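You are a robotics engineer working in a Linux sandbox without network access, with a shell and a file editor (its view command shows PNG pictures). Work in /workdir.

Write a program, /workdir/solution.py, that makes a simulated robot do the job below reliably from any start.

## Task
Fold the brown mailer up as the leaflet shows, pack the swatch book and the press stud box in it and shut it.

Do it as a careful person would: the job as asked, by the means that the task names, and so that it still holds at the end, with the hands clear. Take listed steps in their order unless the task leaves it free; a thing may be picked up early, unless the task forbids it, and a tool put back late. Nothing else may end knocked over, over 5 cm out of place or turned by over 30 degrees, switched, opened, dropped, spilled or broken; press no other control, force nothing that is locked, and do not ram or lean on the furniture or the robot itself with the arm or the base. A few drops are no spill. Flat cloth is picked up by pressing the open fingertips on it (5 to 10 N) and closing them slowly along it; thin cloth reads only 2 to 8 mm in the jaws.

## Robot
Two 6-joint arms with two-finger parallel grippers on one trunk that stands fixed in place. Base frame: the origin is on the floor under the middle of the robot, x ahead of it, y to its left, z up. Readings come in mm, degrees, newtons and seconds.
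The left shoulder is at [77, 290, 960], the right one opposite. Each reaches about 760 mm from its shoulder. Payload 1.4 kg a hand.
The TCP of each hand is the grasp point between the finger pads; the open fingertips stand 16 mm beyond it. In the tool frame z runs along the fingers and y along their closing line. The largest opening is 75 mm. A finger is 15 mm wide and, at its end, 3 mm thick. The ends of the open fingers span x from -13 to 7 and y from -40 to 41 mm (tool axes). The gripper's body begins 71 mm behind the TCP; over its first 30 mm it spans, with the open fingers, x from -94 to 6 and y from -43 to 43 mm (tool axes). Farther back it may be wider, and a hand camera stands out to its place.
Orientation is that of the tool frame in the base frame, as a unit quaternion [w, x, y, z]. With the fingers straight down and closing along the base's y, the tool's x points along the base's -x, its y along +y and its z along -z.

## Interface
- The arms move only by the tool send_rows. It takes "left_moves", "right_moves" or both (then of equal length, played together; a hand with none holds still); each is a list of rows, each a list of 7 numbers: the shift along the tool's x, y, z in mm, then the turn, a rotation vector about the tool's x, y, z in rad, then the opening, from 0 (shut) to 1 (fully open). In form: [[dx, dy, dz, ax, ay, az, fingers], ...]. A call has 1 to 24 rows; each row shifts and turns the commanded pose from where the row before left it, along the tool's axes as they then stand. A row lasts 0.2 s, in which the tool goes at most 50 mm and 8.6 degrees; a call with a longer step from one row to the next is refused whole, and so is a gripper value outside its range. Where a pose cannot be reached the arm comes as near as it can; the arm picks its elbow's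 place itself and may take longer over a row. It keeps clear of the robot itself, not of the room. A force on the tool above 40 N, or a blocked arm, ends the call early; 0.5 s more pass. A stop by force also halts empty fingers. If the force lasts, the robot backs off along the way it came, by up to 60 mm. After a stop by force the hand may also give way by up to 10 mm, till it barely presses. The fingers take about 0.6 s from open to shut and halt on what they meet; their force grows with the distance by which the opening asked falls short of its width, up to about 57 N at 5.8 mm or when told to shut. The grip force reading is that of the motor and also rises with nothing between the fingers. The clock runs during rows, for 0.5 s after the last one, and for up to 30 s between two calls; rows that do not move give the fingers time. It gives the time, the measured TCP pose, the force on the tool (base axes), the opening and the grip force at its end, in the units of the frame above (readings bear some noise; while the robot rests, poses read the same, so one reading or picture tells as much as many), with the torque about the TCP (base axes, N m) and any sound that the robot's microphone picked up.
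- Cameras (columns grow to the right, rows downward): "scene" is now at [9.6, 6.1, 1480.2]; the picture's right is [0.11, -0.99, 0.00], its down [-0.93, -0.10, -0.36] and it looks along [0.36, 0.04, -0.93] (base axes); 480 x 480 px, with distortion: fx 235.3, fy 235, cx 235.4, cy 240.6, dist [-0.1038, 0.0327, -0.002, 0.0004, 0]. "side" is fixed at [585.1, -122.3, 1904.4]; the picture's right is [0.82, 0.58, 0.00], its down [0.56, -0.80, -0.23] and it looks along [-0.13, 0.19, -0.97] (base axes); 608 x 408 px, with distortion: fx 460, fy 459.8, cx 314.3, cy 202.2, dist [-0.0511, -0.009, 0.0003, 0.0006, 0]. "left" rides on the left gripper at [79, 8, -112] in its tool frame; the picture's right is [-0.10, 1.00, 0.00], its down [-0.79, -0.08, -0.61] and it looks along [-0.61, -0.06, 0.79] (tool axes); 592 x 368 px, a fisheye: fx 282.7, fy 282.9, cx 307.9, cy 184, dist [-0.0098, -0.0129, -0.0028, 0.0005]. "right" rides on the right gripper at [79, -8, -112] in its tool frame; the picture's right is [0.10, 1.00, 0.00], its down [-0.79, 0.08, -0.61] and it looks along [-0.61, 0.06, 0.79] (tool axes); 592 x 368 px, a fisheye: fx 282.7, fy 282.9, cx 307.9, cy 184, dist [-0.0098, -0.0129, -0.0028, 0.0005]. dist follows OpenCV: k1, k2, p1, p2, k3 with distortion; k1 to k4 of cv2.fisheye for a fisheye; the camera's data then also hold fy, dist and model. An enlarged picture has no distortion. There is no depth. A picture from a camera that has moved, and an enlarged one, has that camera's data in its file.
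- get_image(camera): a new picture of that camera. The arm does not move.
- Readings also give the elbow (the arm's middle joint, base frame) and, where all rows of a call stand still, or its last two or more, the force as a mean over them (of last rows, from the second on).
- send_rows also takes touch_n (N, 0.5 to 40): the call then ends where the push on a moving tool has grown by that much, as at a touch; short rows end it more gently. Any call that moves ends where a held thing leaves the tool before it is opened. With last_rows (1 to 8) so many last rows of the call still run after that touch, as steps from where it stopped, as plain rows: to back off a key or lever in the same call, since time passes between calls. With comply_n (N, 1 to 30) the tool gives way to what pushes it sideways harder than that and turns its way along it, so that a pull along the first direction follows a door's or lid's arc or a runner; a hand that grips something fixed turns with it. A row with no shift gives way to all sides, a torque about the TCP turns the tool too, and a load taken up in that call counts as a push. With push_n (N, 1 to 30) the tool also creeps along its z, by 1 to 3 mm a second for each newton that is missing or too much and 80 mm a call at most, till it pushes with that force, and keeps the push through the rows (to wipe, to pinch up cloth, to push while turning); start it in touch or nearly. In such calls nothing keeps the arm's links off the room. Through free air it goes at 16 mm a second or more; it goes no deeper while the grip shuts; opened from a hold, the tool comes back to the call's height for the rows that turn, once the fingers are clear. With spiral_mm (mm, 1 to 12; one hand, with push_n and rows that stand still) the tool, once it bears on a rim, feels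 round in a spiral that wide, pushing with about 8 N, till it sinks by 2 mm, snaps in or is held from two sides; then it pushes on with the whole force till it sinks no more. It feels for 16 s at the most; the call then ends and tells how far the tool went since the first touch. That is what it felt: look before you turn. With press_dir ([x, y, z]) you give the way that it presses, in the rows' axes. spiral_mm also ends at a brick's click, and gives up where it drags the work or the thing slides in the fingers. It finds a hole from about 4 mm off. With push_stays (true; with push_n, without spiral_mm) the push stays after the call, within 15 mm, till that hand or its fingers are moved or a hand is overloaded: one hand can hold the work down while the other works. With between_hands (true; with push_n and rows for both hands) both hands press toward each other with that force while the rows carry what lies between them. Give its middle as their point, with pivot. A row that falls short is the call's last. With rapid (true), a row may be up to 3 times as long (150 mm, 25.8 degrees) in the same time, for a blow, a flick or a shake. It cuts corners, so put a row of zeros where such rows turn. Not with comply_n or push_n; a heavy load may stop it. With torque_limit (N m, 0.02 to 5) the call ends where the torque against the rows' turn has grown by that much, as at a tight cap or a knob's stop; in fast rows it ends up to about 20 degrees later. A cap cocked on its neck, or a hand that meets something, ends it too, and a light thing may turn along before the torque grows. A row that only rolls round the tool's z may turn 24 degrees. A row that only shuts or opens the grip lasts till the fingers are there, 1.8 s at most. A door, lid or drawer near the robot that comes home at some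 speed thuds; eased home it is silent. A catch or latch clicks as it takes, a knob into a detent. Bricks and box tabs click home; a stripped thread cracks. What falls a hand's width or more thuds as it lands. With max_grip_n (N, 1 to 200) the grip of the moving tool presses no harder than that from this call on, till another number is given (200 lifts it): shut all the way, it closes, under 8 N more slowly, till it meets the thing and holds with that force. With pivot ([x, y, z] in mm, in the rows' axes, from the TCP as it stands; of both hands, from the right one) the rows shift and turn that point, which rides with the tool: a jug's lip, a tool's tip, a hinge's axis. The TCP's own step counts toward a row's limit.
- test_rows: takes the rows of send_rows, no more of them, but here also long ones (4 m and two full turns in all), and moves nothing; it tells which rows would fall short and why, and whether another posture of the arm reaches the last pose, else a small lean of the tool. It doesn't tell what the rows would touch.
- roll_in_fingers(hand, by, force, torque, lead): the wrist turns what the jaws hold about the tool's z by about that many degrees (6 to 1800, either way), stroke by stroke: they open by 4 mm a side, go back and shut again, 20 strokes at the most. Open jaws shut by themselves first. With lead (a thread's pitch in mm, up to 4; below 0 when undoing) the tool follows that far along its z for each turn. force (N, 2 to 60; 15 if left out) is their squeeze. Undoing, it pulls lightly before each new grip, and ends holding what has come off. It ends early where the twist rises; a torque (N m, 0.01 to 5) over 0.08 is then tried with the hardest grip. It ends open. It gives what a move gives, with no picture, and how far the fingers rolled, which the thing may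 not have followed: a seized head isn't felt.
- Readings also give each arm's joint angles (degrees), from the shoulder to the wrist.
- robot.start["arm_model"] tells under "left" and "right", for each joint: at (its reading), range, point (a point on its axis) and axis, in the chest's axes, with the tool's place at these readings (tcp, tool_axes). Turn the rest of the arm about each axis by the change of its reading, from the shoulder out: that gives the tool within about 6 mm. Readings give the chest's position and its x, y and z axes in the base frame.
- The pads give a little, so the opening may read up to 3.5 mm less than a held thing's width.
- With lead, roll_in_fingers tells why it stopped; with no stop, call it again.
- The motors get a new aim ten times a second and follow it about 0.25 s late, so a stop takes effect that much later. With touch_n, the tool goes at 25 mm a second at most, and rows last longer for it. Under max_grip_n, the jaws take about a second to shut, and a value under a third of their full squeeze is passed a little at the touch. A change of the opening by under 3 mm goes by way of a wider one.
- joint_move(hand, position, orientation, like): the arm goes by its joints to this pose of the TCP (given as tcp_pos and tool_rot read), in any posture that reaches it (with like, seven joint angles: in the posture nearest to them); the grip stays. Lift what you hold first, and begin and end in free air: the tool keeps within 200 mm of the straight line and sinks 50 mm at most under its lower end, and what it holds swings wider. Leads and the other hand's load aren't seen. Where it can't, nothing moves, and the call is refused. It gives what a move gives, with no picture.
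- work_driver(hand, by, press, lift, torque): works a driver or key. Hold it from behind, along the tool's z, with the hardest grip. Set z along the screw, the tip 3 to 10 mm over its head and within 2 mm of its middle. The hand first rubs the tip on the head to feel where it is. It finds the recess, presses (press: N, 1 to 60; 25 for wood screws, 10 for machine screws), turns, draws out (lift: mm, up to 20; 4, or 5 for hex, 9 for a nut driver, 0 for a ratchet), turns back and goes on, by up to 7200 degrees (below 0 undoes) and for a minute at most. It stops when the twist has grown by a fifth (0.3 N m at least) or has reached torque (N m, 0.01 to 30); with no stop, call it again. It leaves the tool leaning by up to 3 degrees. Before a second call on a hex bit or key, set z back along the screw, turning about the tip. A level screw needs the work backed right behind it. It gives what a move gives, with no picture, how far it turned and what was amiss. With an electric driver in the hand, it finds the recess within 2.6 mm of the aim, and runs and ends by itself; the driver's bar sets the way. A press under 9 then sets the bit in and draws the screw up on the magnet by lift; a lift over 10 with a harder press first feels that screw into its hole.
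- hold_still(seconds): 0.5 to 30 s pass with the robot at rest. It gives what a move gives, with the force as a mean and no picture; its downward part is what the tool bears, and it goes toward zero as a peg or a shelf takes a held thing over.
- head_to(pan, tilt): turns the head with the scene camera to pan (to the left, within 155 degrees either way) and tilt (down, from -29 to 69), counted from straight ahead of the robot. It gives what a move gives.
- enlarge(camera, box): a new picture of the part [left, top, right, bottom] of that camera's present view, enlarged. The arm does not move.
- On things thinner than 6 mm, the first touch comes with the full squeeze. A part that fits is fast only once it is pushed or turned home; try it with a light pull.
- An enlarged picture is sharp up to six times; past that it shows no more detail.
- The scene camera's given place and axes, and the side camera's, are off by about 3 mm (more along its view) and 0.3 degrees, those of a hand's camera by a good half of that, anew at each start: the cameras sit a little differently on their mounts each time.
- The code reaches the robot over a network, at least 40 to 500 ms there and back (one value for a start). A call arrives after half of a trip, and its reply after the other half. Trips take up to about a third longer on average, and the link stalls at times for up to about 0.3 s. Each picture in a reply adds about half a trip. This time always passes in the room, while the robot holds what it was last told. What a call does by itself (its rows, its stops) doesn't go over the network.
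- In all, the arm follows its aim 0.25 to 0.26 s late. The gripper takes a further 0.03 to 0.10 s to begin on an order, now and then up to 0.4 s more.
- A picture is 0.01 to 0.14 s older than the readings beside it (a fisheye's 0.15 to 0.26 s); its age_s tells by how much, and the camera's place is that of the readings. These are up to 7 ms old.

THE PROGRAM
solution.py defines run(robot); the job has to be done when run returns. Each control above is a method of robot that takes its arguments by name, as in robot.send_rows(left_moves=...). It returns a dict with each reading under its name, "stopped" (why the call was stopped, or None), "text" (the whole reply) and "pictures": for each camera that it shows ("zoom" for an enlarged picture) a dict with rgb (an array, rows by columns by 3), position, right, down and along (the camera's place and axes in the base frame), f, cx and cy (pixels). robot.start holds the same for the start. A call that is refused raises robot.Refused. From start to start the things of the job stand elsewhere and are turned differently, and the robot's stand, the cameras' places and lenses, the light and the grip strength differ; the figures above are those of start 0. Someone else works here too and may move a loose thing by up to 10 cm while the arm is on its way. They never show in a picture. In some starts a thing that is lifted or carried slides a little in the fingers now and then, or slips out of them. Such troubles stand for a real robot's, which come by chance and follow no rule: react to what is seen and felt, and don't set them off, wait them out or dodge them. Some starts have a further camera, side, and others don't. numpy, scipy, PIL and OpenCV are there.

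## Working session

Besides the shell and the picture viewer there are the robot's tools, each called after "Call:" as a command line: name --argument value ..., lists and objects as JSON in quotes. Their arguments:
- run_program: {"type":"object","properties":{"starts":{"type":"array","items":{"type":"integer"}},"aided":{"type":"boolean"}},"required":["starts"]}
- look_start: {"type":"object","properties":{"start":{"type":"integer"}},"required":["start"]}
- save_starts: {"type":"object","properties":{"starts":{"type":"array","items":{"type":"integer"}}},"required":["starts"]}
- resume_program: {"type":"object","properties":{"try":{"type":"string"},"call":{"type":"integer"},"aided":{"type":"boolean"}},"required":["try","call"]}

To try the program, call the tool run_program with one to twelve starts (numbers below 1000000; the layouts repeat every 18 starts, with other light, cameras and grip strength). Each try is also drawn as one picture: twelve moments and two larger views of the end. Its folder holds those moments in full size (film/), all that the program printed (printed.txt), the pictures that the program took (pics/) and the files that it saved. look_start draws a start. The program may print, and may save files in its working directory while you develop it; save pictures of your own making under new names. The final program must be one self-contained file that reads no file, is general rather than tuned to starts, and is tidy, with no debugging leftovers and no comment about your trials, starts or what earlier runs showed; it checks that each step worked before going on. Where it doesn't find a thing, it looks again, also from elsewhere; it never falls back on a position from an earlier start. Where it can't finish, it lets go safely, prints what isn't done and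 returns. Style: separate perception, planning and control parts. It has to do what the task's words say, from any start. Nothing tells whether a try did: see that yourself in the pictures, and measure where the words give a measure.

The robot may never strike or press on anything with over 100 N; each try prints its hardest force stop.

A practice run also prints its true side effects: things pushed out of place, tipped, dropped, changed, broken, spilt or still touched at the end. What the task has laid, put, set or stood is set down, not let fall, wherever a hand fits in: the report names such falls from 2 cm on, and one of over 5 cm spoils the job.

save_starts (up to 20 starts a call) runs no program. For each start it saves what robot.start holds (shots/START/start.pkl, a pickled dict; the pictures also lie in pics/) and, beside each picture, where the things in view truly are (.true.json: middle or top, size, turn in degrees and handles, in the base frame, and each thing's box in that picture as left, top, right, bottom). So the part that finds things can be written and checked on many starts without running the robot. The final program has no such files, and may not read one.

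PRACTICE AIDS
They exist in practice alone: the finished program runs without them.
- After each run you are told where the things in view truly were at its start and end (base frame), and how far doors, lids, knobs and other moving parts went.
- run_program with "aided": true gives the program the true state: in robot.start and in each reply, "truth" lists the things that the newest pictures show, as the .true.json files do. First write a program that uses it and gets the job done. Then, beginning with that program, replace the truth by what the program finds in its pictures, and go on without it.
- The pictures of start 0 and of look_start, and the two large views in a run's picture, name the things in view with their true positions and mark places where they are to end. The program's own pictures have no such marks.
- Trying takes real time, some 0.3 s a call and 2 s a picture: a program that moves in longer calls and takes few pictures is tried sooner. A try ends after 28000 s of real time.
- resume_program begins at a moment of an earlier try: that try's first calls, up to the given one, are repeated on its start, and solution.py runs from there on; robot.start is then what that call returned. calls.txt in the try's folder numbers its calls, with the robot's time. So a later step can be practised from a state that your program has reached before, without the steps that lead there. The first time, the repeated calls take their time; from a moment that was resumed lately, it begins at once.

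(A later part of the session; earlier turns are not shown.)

View /workdir/pics/m.png

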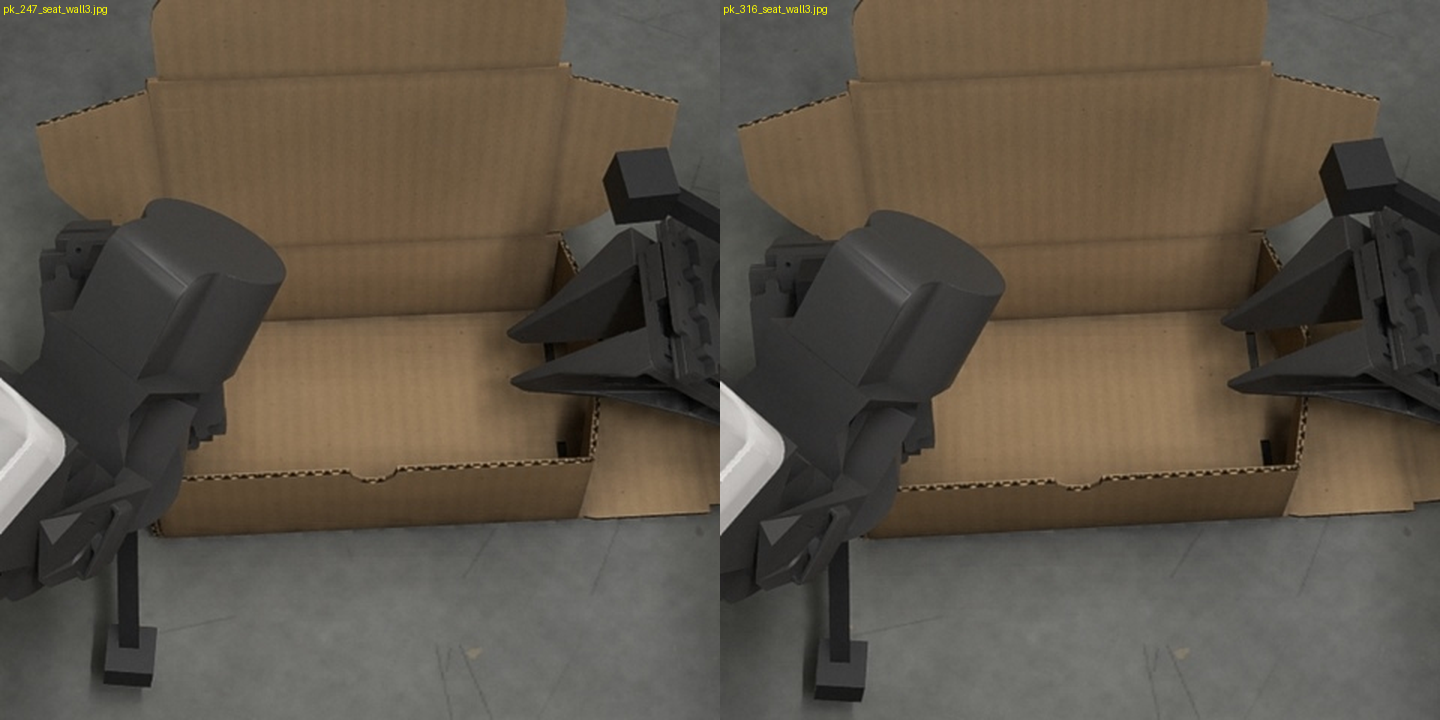

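```bash
cd /workdir && ls && wc -l prog/*.py && cat tools/mk.py
```

```text
bak
exp
pics
prog
runs
shots
solution.py
src
start0
tools
   433 prog/a_model.py
   200 prog/b_see.py
   150 prog/c_track.py
    79 prog/d_room.py
    85 prog/e_watch.py
   158 prog/f_plan.py
   458 prog/g_folds.py
   235 prog/h_ctl.py
   431 prog/i_job.py
  2229 total
#!/usr/bin/env python3
"""mk.py final | mk.py LAST TRIES [run_glob:ck ...] [exp.py] -> solution.py (several checkpoints: chosen by the reply they resume from)"""
import sys,glob,zlib,base64,pickle
src='\n\n\n'.join(open(f).read().strip('\n') for f in sorted(glob.glob('/workdir/prog/[a-z]_*.py')))+'\n';a=sys.argv[1:]
if a[0]!='final':
    st={};exp=''
    for x in a[2:]:
        if x.endswith('.py'): exp+=open(x).read();continue
        g,ck=x.split(':');run=glob.glob(f'/workdir/runs/{g}')[0];b=open(f'{run}/ck_{ck}.pkl','rb').read();n=pickle.loads(b)[0];print('resume',run.split('/')[-1],'call',n)
        st[next(r['text'] for m,_,_,r in pickle.load(open(run+'/log.pkl','rb')) if m==n)[:600]]=base64.b64encode(zlib.compress(b)).decode()
    src+=open('/workdir/tools/harness.py').read()+f'\nSTATES={st!r};LAST={a[0]};TRIES={a[1]}\n'+exp
compile(src,'solution.py','exec');open('/workdir/solution.py','w').write(src)
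## ctx4
028: ear press on ear tops slid off (fragile; dropped). walk_under arc to 70 OK (o=64 -> rest 30). Ideas: F) overbend F,B to 140 + hold (rest~81) and roll over anyway; H) other hand pinches BOTH its ears at X=0 with light grip and strokes down.
tools/sim.py = my own offline mujoco surrogate (dev only, never in solution).
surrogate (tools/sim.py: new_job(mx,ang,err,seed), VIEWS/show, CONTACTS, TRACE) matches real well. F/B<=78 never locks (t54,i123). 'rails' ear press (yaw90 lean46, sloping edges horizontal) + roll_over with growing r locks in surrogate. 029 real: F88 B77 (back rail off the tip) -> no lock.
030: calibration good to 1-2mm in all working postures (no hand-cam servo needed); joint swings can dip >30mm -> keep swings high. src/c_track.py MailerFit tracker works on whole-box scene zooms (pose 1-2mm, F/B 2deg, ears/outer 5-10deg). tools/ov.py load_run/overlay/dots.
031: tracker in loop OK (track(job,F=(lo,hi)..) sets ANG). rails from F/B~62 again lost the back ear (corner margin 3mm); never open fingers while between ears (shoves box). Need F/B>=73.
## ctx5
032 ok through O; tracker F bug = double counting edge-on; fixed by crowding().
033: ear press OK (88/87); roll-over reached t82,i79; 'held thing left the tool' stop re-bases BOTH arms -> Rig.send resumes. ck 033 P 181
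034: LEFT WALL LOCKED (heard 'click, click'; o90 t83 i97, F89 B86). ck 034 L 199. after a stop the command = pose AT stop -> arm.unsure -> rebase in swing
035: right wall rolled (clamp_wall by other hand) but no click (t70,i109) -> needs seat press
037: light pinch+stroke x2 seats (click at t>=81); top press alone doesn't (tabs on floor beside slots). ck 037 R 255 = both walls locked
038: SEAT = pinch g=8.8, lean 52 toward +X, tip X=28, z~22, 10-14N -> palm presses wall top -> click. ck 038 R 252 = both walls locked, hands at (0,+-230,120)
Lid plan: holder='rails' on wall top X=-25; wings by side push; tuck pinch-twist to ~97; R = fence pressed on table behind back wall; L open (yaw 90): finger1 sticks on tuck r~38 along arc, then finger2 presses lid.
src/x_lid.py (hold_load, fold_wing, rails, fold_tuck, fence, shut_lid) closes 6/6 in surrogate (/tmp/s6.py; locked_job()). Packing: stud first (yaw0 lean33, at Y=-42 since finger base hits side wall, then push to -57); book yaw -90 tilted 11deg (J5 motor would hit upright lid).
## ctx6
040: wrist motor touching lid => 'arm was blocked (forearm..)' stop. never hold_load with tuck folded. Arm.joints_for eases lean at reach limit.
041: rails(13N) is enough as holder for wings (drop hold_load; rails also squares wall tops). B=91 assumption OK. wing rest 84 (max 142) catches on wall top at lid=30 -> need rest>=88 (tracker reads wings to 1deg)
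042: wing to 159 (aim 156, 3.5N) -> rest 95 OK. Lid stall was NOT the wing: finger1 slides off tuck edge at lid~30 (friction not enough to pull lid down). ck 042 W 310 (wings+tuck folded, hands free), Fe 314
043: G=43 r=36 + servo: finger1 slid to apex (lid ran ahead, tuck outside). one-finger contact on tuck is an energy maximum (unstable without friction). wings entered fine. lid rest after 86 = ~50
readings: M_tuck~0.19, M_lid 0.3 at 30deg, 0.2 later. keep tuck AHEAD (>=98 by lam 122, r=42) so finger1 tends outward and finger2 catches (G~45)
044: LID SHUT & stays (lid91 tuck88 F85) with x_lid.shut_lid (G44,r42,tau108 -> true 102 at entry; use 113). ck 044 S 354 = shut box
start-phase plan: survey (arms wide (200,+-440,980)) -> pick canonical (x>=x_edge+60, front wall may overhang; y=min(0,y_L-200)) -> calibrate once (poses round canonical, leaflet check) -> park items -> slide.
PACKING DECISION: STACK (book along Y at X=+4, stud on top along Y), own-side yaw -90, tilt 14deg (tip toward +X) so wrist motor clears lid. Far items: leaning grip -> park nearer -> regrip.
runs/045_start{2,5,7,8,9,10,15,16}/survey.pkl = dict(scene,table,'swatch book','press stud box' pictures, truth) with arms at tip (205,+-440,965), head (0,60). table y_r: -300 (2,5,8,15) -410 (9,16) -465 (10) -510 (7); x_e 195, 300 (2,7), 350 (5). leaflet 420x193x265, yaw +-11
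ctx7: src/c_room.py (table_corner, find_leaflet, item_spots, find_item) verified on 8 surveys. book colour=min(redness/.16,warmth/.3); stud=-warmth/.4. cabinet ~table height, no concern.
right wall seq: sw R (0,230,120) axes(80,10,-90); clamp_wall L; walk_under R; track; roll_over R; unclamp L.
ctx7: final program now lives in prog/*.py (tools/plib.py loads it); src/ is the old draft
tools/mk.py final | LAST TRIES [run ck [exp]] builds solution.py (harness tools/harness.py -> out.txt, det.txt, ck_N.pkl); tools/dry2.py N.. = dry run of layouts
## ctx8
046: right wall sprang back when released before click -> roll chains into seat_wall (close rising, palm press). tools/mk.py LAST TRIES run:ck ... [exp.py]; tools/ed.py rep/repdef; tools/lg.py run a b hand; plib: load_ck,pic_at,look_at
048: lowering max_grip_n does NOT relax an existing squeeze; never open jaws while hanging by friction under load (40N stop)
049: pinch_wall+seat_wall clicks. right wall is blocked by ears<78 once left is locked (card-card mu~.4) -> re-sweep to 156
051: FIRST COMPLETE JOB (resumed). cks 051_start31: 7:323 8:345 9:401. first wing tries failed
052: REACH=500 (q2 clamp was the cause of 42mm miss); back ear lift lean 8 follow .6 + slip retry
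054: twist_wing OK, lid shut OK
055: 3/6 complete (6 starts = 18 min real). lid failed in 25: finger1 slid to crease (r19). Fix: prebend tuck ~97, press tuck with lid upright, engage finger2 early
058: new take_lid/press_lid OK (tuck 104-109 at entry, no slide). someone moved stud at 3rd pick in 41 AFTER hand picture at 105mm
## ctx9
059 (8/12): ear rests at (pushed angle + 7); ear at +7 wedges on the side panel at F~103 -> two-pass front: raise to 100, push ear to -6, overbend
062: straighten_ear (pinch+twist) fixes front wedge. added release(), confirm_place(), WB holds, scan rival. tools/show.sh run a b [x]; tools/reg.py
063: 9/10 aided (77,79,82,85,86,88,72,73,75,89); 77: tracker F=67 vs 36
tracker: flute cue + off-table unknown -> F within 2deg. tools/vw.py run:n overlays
```

```bash
cd /workdir && cat prog/i_job.py
```

```text
UPRIGHT_WALLS = {"front": (55, 95), "back": (55, 95)}
BACK_UNDER_LOAD = 91.0    # the back wall settles here as soon as the lid is pushed forward


class Job:
    """The steps of the job.  Each looks first, does only what is still to do, and checks the outcome."""

    def __init__(self, robot):
        self.rig = Rig(robot)
        self.watcher = Watcher(self.rig)
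        self.left, self.right = self.rig.arms
        self.goal = None
        self.taken_from = {}

    @property
    def mailer(self):
        return self.watcher.mailer

    @property
    def room(self):
        return self.watcher.room

    def steps(self):
        return [("measure the mailer and the arms", self.measure),
                ("slide the mailer to where both hands reach it", self.lay_out),
                ("fold the front wall up", self.fold_front),
                ("fold the back wall up", self.fold_back),
                ("fold the ears in", self.fold_ears),
                ("lock the left side wall", self.lock_left_wall),
                ("lock the right side wall", self.lock_right_wall),
                ("pack the swatch book", lambda: self.pack(BOOK, CARD)),
                ("pack the press stud box", lambda: self.pack(STUD_BOX, CARD + BOOK.size[2])),
                ("fold the lid's wings and tuck flap", self.fold_lid_flaps),
                ("shut the lid", self.shut_lid)]

    def do(self, arm, *pieces):
        for strokes in pieces:
            self.rig.perform(arm, self.mailer.pose, strokes)

    def park(self, *arms):
        self.rig.swing({arm: aim((205, 440 * arm.side, 965), tool_axes(0), opening=0) for arm in arms or self.rig.arms})

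    def free_hands(self):
        """Takes both hands out of the work, the higher one first."""
        for arm in sorted(self.rig.arms, key=lambda arm: -arm.tip[2]):
            if arm.loaded and arm in self.taken_from:
                self.put_back(arm)
            self.rig.let_go(arm)
            if self.mailer:
                aside = shortfall(arm.side * self.mailer.pose.inv()(arm.tip)[1], 200)
                self.rig.move({arm: [Aim(arm.aim.pose.shifted(arm.side * aside * EY))]}, speed=20)
            self.park(arm)

    def confirm_place(self, ranges=None, tolerance=14):
        """Looks whether the mailer still lies where a hand was sent to it."""
        before = self.mailer.pose
        if np.linalg.norm(self.watcher.look(ranges).pose.minus(before)) > tolerance:
            raise Failure("the mailer has been moved")

    def require(self, least):
        for name, angle in least.items():
            if self.mailer[name] < angle:
                raise Failure(f"the {name} panel stands at {self.mailer[name]:.0f} degrees")

    # ---- getting ready ------------------------------------------------------

    def measure(self):
        self.park()
        for arm in self.rig.arms:
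            self.rig.rebase(arm)
            arm.aim_here()
        self.watcher.survey()
        self.goal = working_pose(self.room)
        for arm in self.rig.arms:
            self.calibrate(arm)
        self.confirm_place(tolerance=4)

    def calibrate(self, arm):
        shots = []
        between = self.goal.shifted(0.3 * (self.mailer.pose.p - self.goal.p))
        for pose in calibration_poses(arm.errors, self.room, between):
            self.rig.swing({arm: Aim(pose, opening=0)}, rest=2)
            shots.append((arm.read_joints(), arm.way[0], self.rig.picture(arm.hand)))
        errors, agreeing = fit_arm_errors(arm.hand, shots, self.mailer.pose)
        if agreeing < 5:
            raise Failure(f"the {arm.hand} hand's pictures of the mailer do not agree")
        arm.errors, arm.aim.pose = errors, errors.tool(arm.goal_joints)
        self.park(arm)

    def lay_out(self):
        self.watcher.look()
        for item in (BOOK, STUD_BOX):
            self.clear_away(item)
        for _ in range(8):
            error = self.mailer.pose.minus(self.goal)
            if np.all(np.abs(error[[0, 1, 5]]) < (7, 12, 2.5)):
                return self.park()
            path = slide_path(self.room, self.mailer.pose, self.goal)
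            self.drag([pose for pose in path if abs(wrap(pose.heading - path[0].heading)) < 56])
        raise Failure("the mailer does not follow the fingers")

    def drag(self, path):
        """Presses two fingertips on the flat blank and draws it along a path."""
        points, arms = drag_points(path[0], path[-1]), self.rig.arms
        middle = path[len(path) // 2].heading

        def on_blank(arm, pose, above=0.0):
            R = rz(pose.heading - middle) @ tool_axes(0, 10, -90 * arm.side)
            return tool_at(pose(points[arm.hand]) + above * EZ, R)

        def drawing(arm):
            poses = [on_blank(arm, pose) for pose in path]
            forces = 4 * unit(np.diff([pose(TIP) for pose in poses], axis=0)) - 8 * EZ
            return [Aim(pose, force) for pose, force in zip(poses, [forces[0], *forces])]

        self.rig.swing({arm: Aim(on_blank(arm, path[0], 45), opening=0) for arm in arms})
        self.rig.move({arm: [Aim(on_blank(arm, path[0], 5))] for arm in arms})
        self.confirm_place()
        self.rig.move({arm: [Aim(on_blank(arm, path[0]), push * EZ) for push in (0, -8)] for arm in arms}, speed=4)
        self.rig.move({arm: drawing(arm) for arm in arms}, speed=6, turn=3, rest=2)
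        self.rig.move({arm: [Aim(arm.aim.pose, -6 * EZ), Aim(arm.aim.pose), Aim(on_blank(arm, path[-1], 50))]
                       for arm in arms})
        self.watcher.mailer = self.mailer.changed(pose=path[-1])
        self.watcher.look()

    # ---- handling the items -------------------------------------------------

    def find(self, item):
        """The item's pose on the table, and the arm nearer to it."""
        pose = self.watcher.locate(item)
        if not pose:
            self.rig.swing({arm: aim((260, 300 * arm.side, 1080), tool_axes(0, 30, 0)) for arm in self.rig.arms})
            pose = self.watcher.locate(item)
            self.park()
        if not pose:
            raise Failure(f"the {item.name} was not found")
        return pose, min(self.rig.arms, key=lambda arm: np.linalg.norm(pose.p - arm_base(arm.hand)))

    def pick(self, arm, item, pose, grip):
        """Looks at the item once more from just above it, grips it and lifts it."""
        self.rig.swing({arm: Aim(backed_off(pose @ grip, 105), opening=FULL_OPENING)}, rest=2)
        seen = self.watcher.locate_by_hand(arm, item, pose.p)
        if not seen or np.linalg.norm(seen.p - pose.p) > 30 or abs(wrap(seen.heading - pose.heading, 180)) > 10:
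            raise Failure(f"the {item.name} is not where it was")
        goal = on_table(*seen.p[:2], pose.heading + wrap(seen.heading - pose.heading, 180)) @ grip
        self.rig.move({arm: [Aim(backed_off(goal, 30))]}, speed=18)
        self.rig.move({arm: [Aim(goal)]}, speed=7, rest=1)
        if arm.tip[2] > goal(TIP)[2] + 8:
            raise Failure(f"the fingers did not get round the {item.name}")
        self.taken_from[arm] = goal
        self.rig.perform(arm, goal, [jaws(0, ITEM_GRIP), feel(item.size[1] - 8), lift(45), feel(item.size[1] - 8)])

    def set_down(self, arm, place):
        self.rig.move({arm: [Aim(place.shifted(8 * EZ)), Aim(place, -1.5 * EZ)]}, speed=7, rest=1)
        self.rig.release(arm, FULL_OPENING)
        self.rig.move({arm: [Aim(backed_off(place, 100))]})

    def put_back(self, arm):
        """Returns a held item to where it was taken."""
        place = self.taken_from.pop(arm)
        arm.aim_here()
        arm.aim.opening = 0
        self.rig.move({arm: [Aim(pose.shifted(EZ * shortfall(pose(TIP)[2], TABLE_Z + 100)))
                             for pose in (arm.aim.pose, Pose(place.p, arm.aim.pose.R))]})
        self.rig.swing({arm: Aim(place.shifted(45 * EZ))})
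        self.set_down(arm, place)

    def carry(self, arm, item, pose, grip, goal):
        self.pick(arm, item, pose, grip)
        place = goal @ grip
        self.rig.swing({arm: Aim(place.shifted(45 * EZ))})
        self.rig.perform(arm, place, [feel(item.size[1] - 8)])
        self.set_down(arm, place)
        self.park(arm)

    def clear_away(self, item):
        """Moves an item that is in the way or cannot be taken upright; the other arm takes over if room is short."""
        needed = needed_areas(self.room, self.mailer.pose, self.goal)
        pose, arm = self.find(item)
        if FreeTable(self.room, needed).gap(pose(item.foot)) > 8 and best_grip(arm.errors, self.room, pose)[1] > 0:
            return
        other = BOOK if item is STUD_BOX else STUD_BOX
        taken = [place(other.foot[:4]) for place in [self.watcher.locate(other)] if place]
        for taker in (self.left if arm is self.right else self.right, None):
            grip = best_grip(arm.errors, self.room, pose, ANY_LEAN)[0]
            places = FreeTable(self.room, needed + taken).places(item, arm.hand, pose.p)
            goal = parking_pose(self.room, places, arm.errors, grip, arm.errors)
            if goal:
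                return self.carry(arm, item, pose, grip, goal)
            if taker:
                beside_blank = FreeTable(self.room, [self.mailer.pose(flat(OUTLINE))] + taken)
                goal = parking_pose(self.room, beside_blank.places(item, arm.hand, arm_base(taker.hand)),
                                    arm.errors, grip, taker.errors, ANY_LEAN)
            if not goal:
                raise Failure(f"there is no free place for the {item.name}")
            self.carry(arm, item, pose, grip, goal)
            pose, arm = goal, taker

    def pack(self, item, level):
        self.park()
        self.watcher.look()
        if self.watcher.holds(item):
            return
        pose, arm = self.find(item)
        if best_grip(arm.errors, self.room, pose)[1] < -8:
            self.clear_away(item)
            pose, arm = self.find(item)
        self.pick(arm, item, pose, best_grip(arm.errors, self.room, pose, others=self.mailer.solids())[0])
        self.rig.lift(arm, 50)
        self.do(arm, lay_in(item, level))
        self.park(arm)
        if not self.watcher.holds(item):
            raise Failure(f"the {item.name} is not in the mailer")

    # ---- the walls ----------------------------------------------------------

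    def loosen(self, wall):
        """Gets a flat wall to stand off the table, so that a finger fits under it."""
        if self.mailer[wall] >= 7:
            return
        for _ in range(3):
            self.do(self.right, lift_ear(wall))
            slipped = self.right.miss > 10
            self.rig.lift(self.right, 30, outward=20)
            if not slipped:
                break
        self.do(self.right, raise_by_ear(wall))
        self.watcher.expect({wall: 13, f"right {wall} ear": 4})

    def fold_front(self):
        self.watcher.look({"front": (0, 95)})
        self.do(self.left, hold_for("front"))
        self.confirm_place()
        self.loosen("front")
        self.do(self.left, brace_for_front())
        self.do(self.right, reach_front())
        if self.mailer["front"] < 38:
            self.do(self.right, raise_front())
            self.watcher.expect({"front": 44})
            self.watcher.look({"front": (0, 95)})
            self.require({"front": 34})
        for _ in range(3):
            if self.mailer["front"] < 77:
                self.do(self.right, straighten_ear(self.mailer["front"]), overbend_front(self.mailer["front"]))
                self.watcher.expect({"front": 82, "right front ear": 0})
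                self.watcher.look({"front": (0, 95)})
        self.require({"front": 75})
        self.do(self.right, leave_front())
        self.do(self.left, [lift(70)])

    def fold_back(self):
        self.do(self.left, hold_for("back"))
        self.confirm_place({"back": (0, 95)})
        self.loosen("back")
        self.do(self.left, hold_side_wall())
        self.confirm_place({"back": (0, 70)})
        self.require({"back": 6})
        self.do(self.right, bend_back())
        self.watcher.expect({"back": 77})
        self.watcher.look({"back": (0, 95)})
        self.require({"back": 68})
        self.do(self.left, [lift(70)])

    def fold_ears(self):
        for worker, holder in ((self.right, self.left), (self.left, self.right)):
            self.do(holder, hold_inside())
            self.sweep_ears(worker, 68, 144)
            if worker is self.left:
                self.raise_side(worker)
            self.do(holder, leave_inside())

    def sweep_ears(self, arm, wanted, overbend):
        """Bends the ears on an arm's side inward till they stay at about the wanted angle."""
        ears = {wall: f"{arm.hand} {wall} ear" for wall in ("back", "front")}
        ranges = UPRIGHT_WALLS | dict.fromkeys(ears.values(), (-10, 100))
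        self.watcher.look(ranges)
        for _ in range(2):
            loose = [wall for wall, ear in ears.items() if self.mailer[ear] < wanted]
            if loose:
                self.do(arm, *[sweep_ear(wall, self.mailer[wall], overbend) for wall in loose])
                self.watcher.look(ranges, [{ears[wall]: 80 for wall in loose}])
        self.require(dict.fromkeys(ears.values(), wanted - 4))

    def raise_side(self, arm):
        outer = f"{arm.hand} outer"
        for _ in range(3):
            if self.mailer[outer] < 15:
                self.do(arm, raise_side_wall())
                self.watcher.expect({outer: 28})
                self.watcher.look({outer: (0, 50)})
        self.require({outer: 15})

    def square_walls(self):
        """Presses on the right ears till front and back wall stand upright, and keeps pressing."""
        for _ in range(2):
            start = vec(*map(self.watcher.look(UPRIGHT_WALLS).angles.get, END))
            frame, asked = self.mailer.pose, vec(90, 90)
            self.do(self.right, press_ears(start))
            for _ in range(4):
                self.watcher.expect(dict.fromkeys(END, 88))
                walls = vec(*map(self.watcher.look(dict.fromkeys(END, (65, 98))).angles.get, END))
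                if walls.min() > 85.5:
                    return
                if walls.min() < 76:
                    break
                asked = asked + 0.8 * np.clip(90 - walls, -3, 8)
                pressing = on_ears(asked, ear_reach(start), 82, 11, tilt=0.8 * (asked[0] - asked[1]))
                self.rig.perform(self.right, frame, [line(pressing, speed=1.5, turn=3, rest=3)])
            self.do(self.right, [lift(60)])
        raise Failure("the front and back walls do not stay upright")

    def side_state(self, arm):
        """Whether a side wall is still "unrolled", has been rolled and has "sprung" back, or "stands" rolled."""
        outer, top, inner = (f"{arm.hand} {part}" for part in ("outer", "top", "inner"))
        self.watcher.look({outer: (-5, 95)}, [{top: angle, inner: angle + 3} for angle in (0, 55, 86)])
        return "unrolled" if self.mailer[top] < 25 else "sprung" if self.mailer[outer] < 78 else "stands"

    def roll_and_lock(self, arm, state):
        """Rolls a side wall over the ears and presses it home till both tabs have clicked."""
        self.rig.clicks = 0
        if state == "unrolled":
            self.raise_side(arm)
            self.do(arm, stand_wall_up(), roll_inner_wall(10))
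        elif state == "sprung":
            self.do(arm, catch_wall(), roll_inner_wall(30))
        else:
            self.do(arm, astride_wall())
        for force in (9, 12, 12, 15, 15):
            if self.rig.clicks < 2:
                self.do(arm, pinch_wall() if arm.width > 11 else [], seat_wall(force))
        self.do(arm, leave_wall())
        self.watcher.expect({f"{arm.hand} {wall} ear": 90 for wall in END})
        if self.side_state(arm) != "stands" or self.rig.clicks < 2 and state != "stands":
            raise Failure(f"the tabs of the {arm.hand} wall are not in their slots")

    def lock_left_wall(self):
        state = self.side_state(self.left)
        if state != "stands":
            self.square_walls()
        self.roll_and_lock(self.left, state)
        self.do(self.right, [lift(60), swing(aim((0, 230, 120), tool_axes(80, 10, -90)))])

    def lock_right_wall(self):
        state = self.side_state(self.right)
        self.do(self.left, clamp_wall())
        if state == "unrolled" and self.mailer["right outer"] < 15:
            self.sweep_ears(self.right, 80, 156)
        self.roll_and_lock(self.right, state)
        self.do(self.left, leave_wall())

    # ---- the lid ------------------------------------------------------------

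    def look_at_lid(self, ranges=None):
        """The mailer's angles as they will be once the lid is pushed on."""
        for measured in (False, True):
            slope = self.mailer["back"] + self.mailer["lid"]
            self.watcher.expect({"back": BACK_UNDER_LOAD, "lid": slope - BACK_UNDER_LOAD})
            if not measured:
                self.watcher.look({"lid": (-20, 25)} | (ranges or {}))
        return self.mailer.angles

    def fold_lid_flaps(self):
        self.watcher.look()
        for worker, holder in ((self.left, self.right), (self.right, self.left)):
            wing = f"{worker.hand} wing"
            self.do(holder, hold_rim())
            for _ in range(3):
                if self.look_at_lid({wing: (-10, 105)})[wing] > 82:
                    break
                angles = self.mailer.angles
                self.do(worker, twist_wing(angles, angles[wing]) if angles[wing] < 25 else [], fold_wing(angles))
                self.watcher.expect({wing: 90})
            else:
                raise Failure(f"the {wing} springs back too far")
            if worker is self.right:
                self.do(worker, fold_tuck(self.mailer.angles))
                self.watcher.expect({"tuck": 52})
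            self.do(holder, leave_rim())
        self.look_at_lid({"tuck": (-10, 80)})
        self.require({"tuck": 28})

    def shut_lid(self):
        self.look_at_lid({"lid": (-20, 95), "tuck": (10, 100)})
        if self.mailer["lid"] > 20:
            raise Failure("the lid hangs half open")
        self.do(self.right, back_up())
        angles = self.look_at_lid({"tuck": (20, 80)})
        self.do(self.left, take_lid(angles))
        offset = np.zeros(3)
        for slope, tuck in TUCK_ENTRY:
            offset = self.steer(self.left, astride_tuck(angles, slope, tuck), offset)
        self.do(self.left, press_lid(angles, offset))
        self.do(self.right, leave_back())
        self.park()
        self.watcher.expect({"lid": 89, "tuck": 88})
        self.look_at_lid({"lid": (20, 95)})
        self.require({"lid": 83})

    def steer(self, arm, goal, offset):
        """Brings the fingertips onto an aim against the card's spring; returns the offset that this took."""
        for _ in range(3):
            self.do(arm, [line(Aim(goal.pose.shifted(offset), goal.force), speed=5, rest=1)])
            error = (self.mailer.pose.inv()(arm.tip) - goal.pose(TIP)) * (1, 0, 1)
            offset = np.clip(offset - 0.8 * error, -35, 35)
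            if np.linalg.norm(error) < 3:
                break
        return offset

    def attempt(self, step, tries=4):
        """Runs a step, and after a failure frees the hands and runs it again; returns the last failure."""
        for _ in range(tries):
            try:
                return step()
            except Failure as failure:
                trouble = failure
            try:
                self.free_hands()
            except Failure as failure:
                trouble = failure
        return trouble


def run(robot):
    job = Job(robot)
    steps = job.steps()
    for done, (_, step) in enumerate(steps):
        trouble = job.attempt(step)
        if trouble:
            print(f"Stopped because {trouble}. Not done: {'; '.join(name for name, _ in steps[done:])}.")
            return
    print("The mailer is folded, packed and shut.")
```

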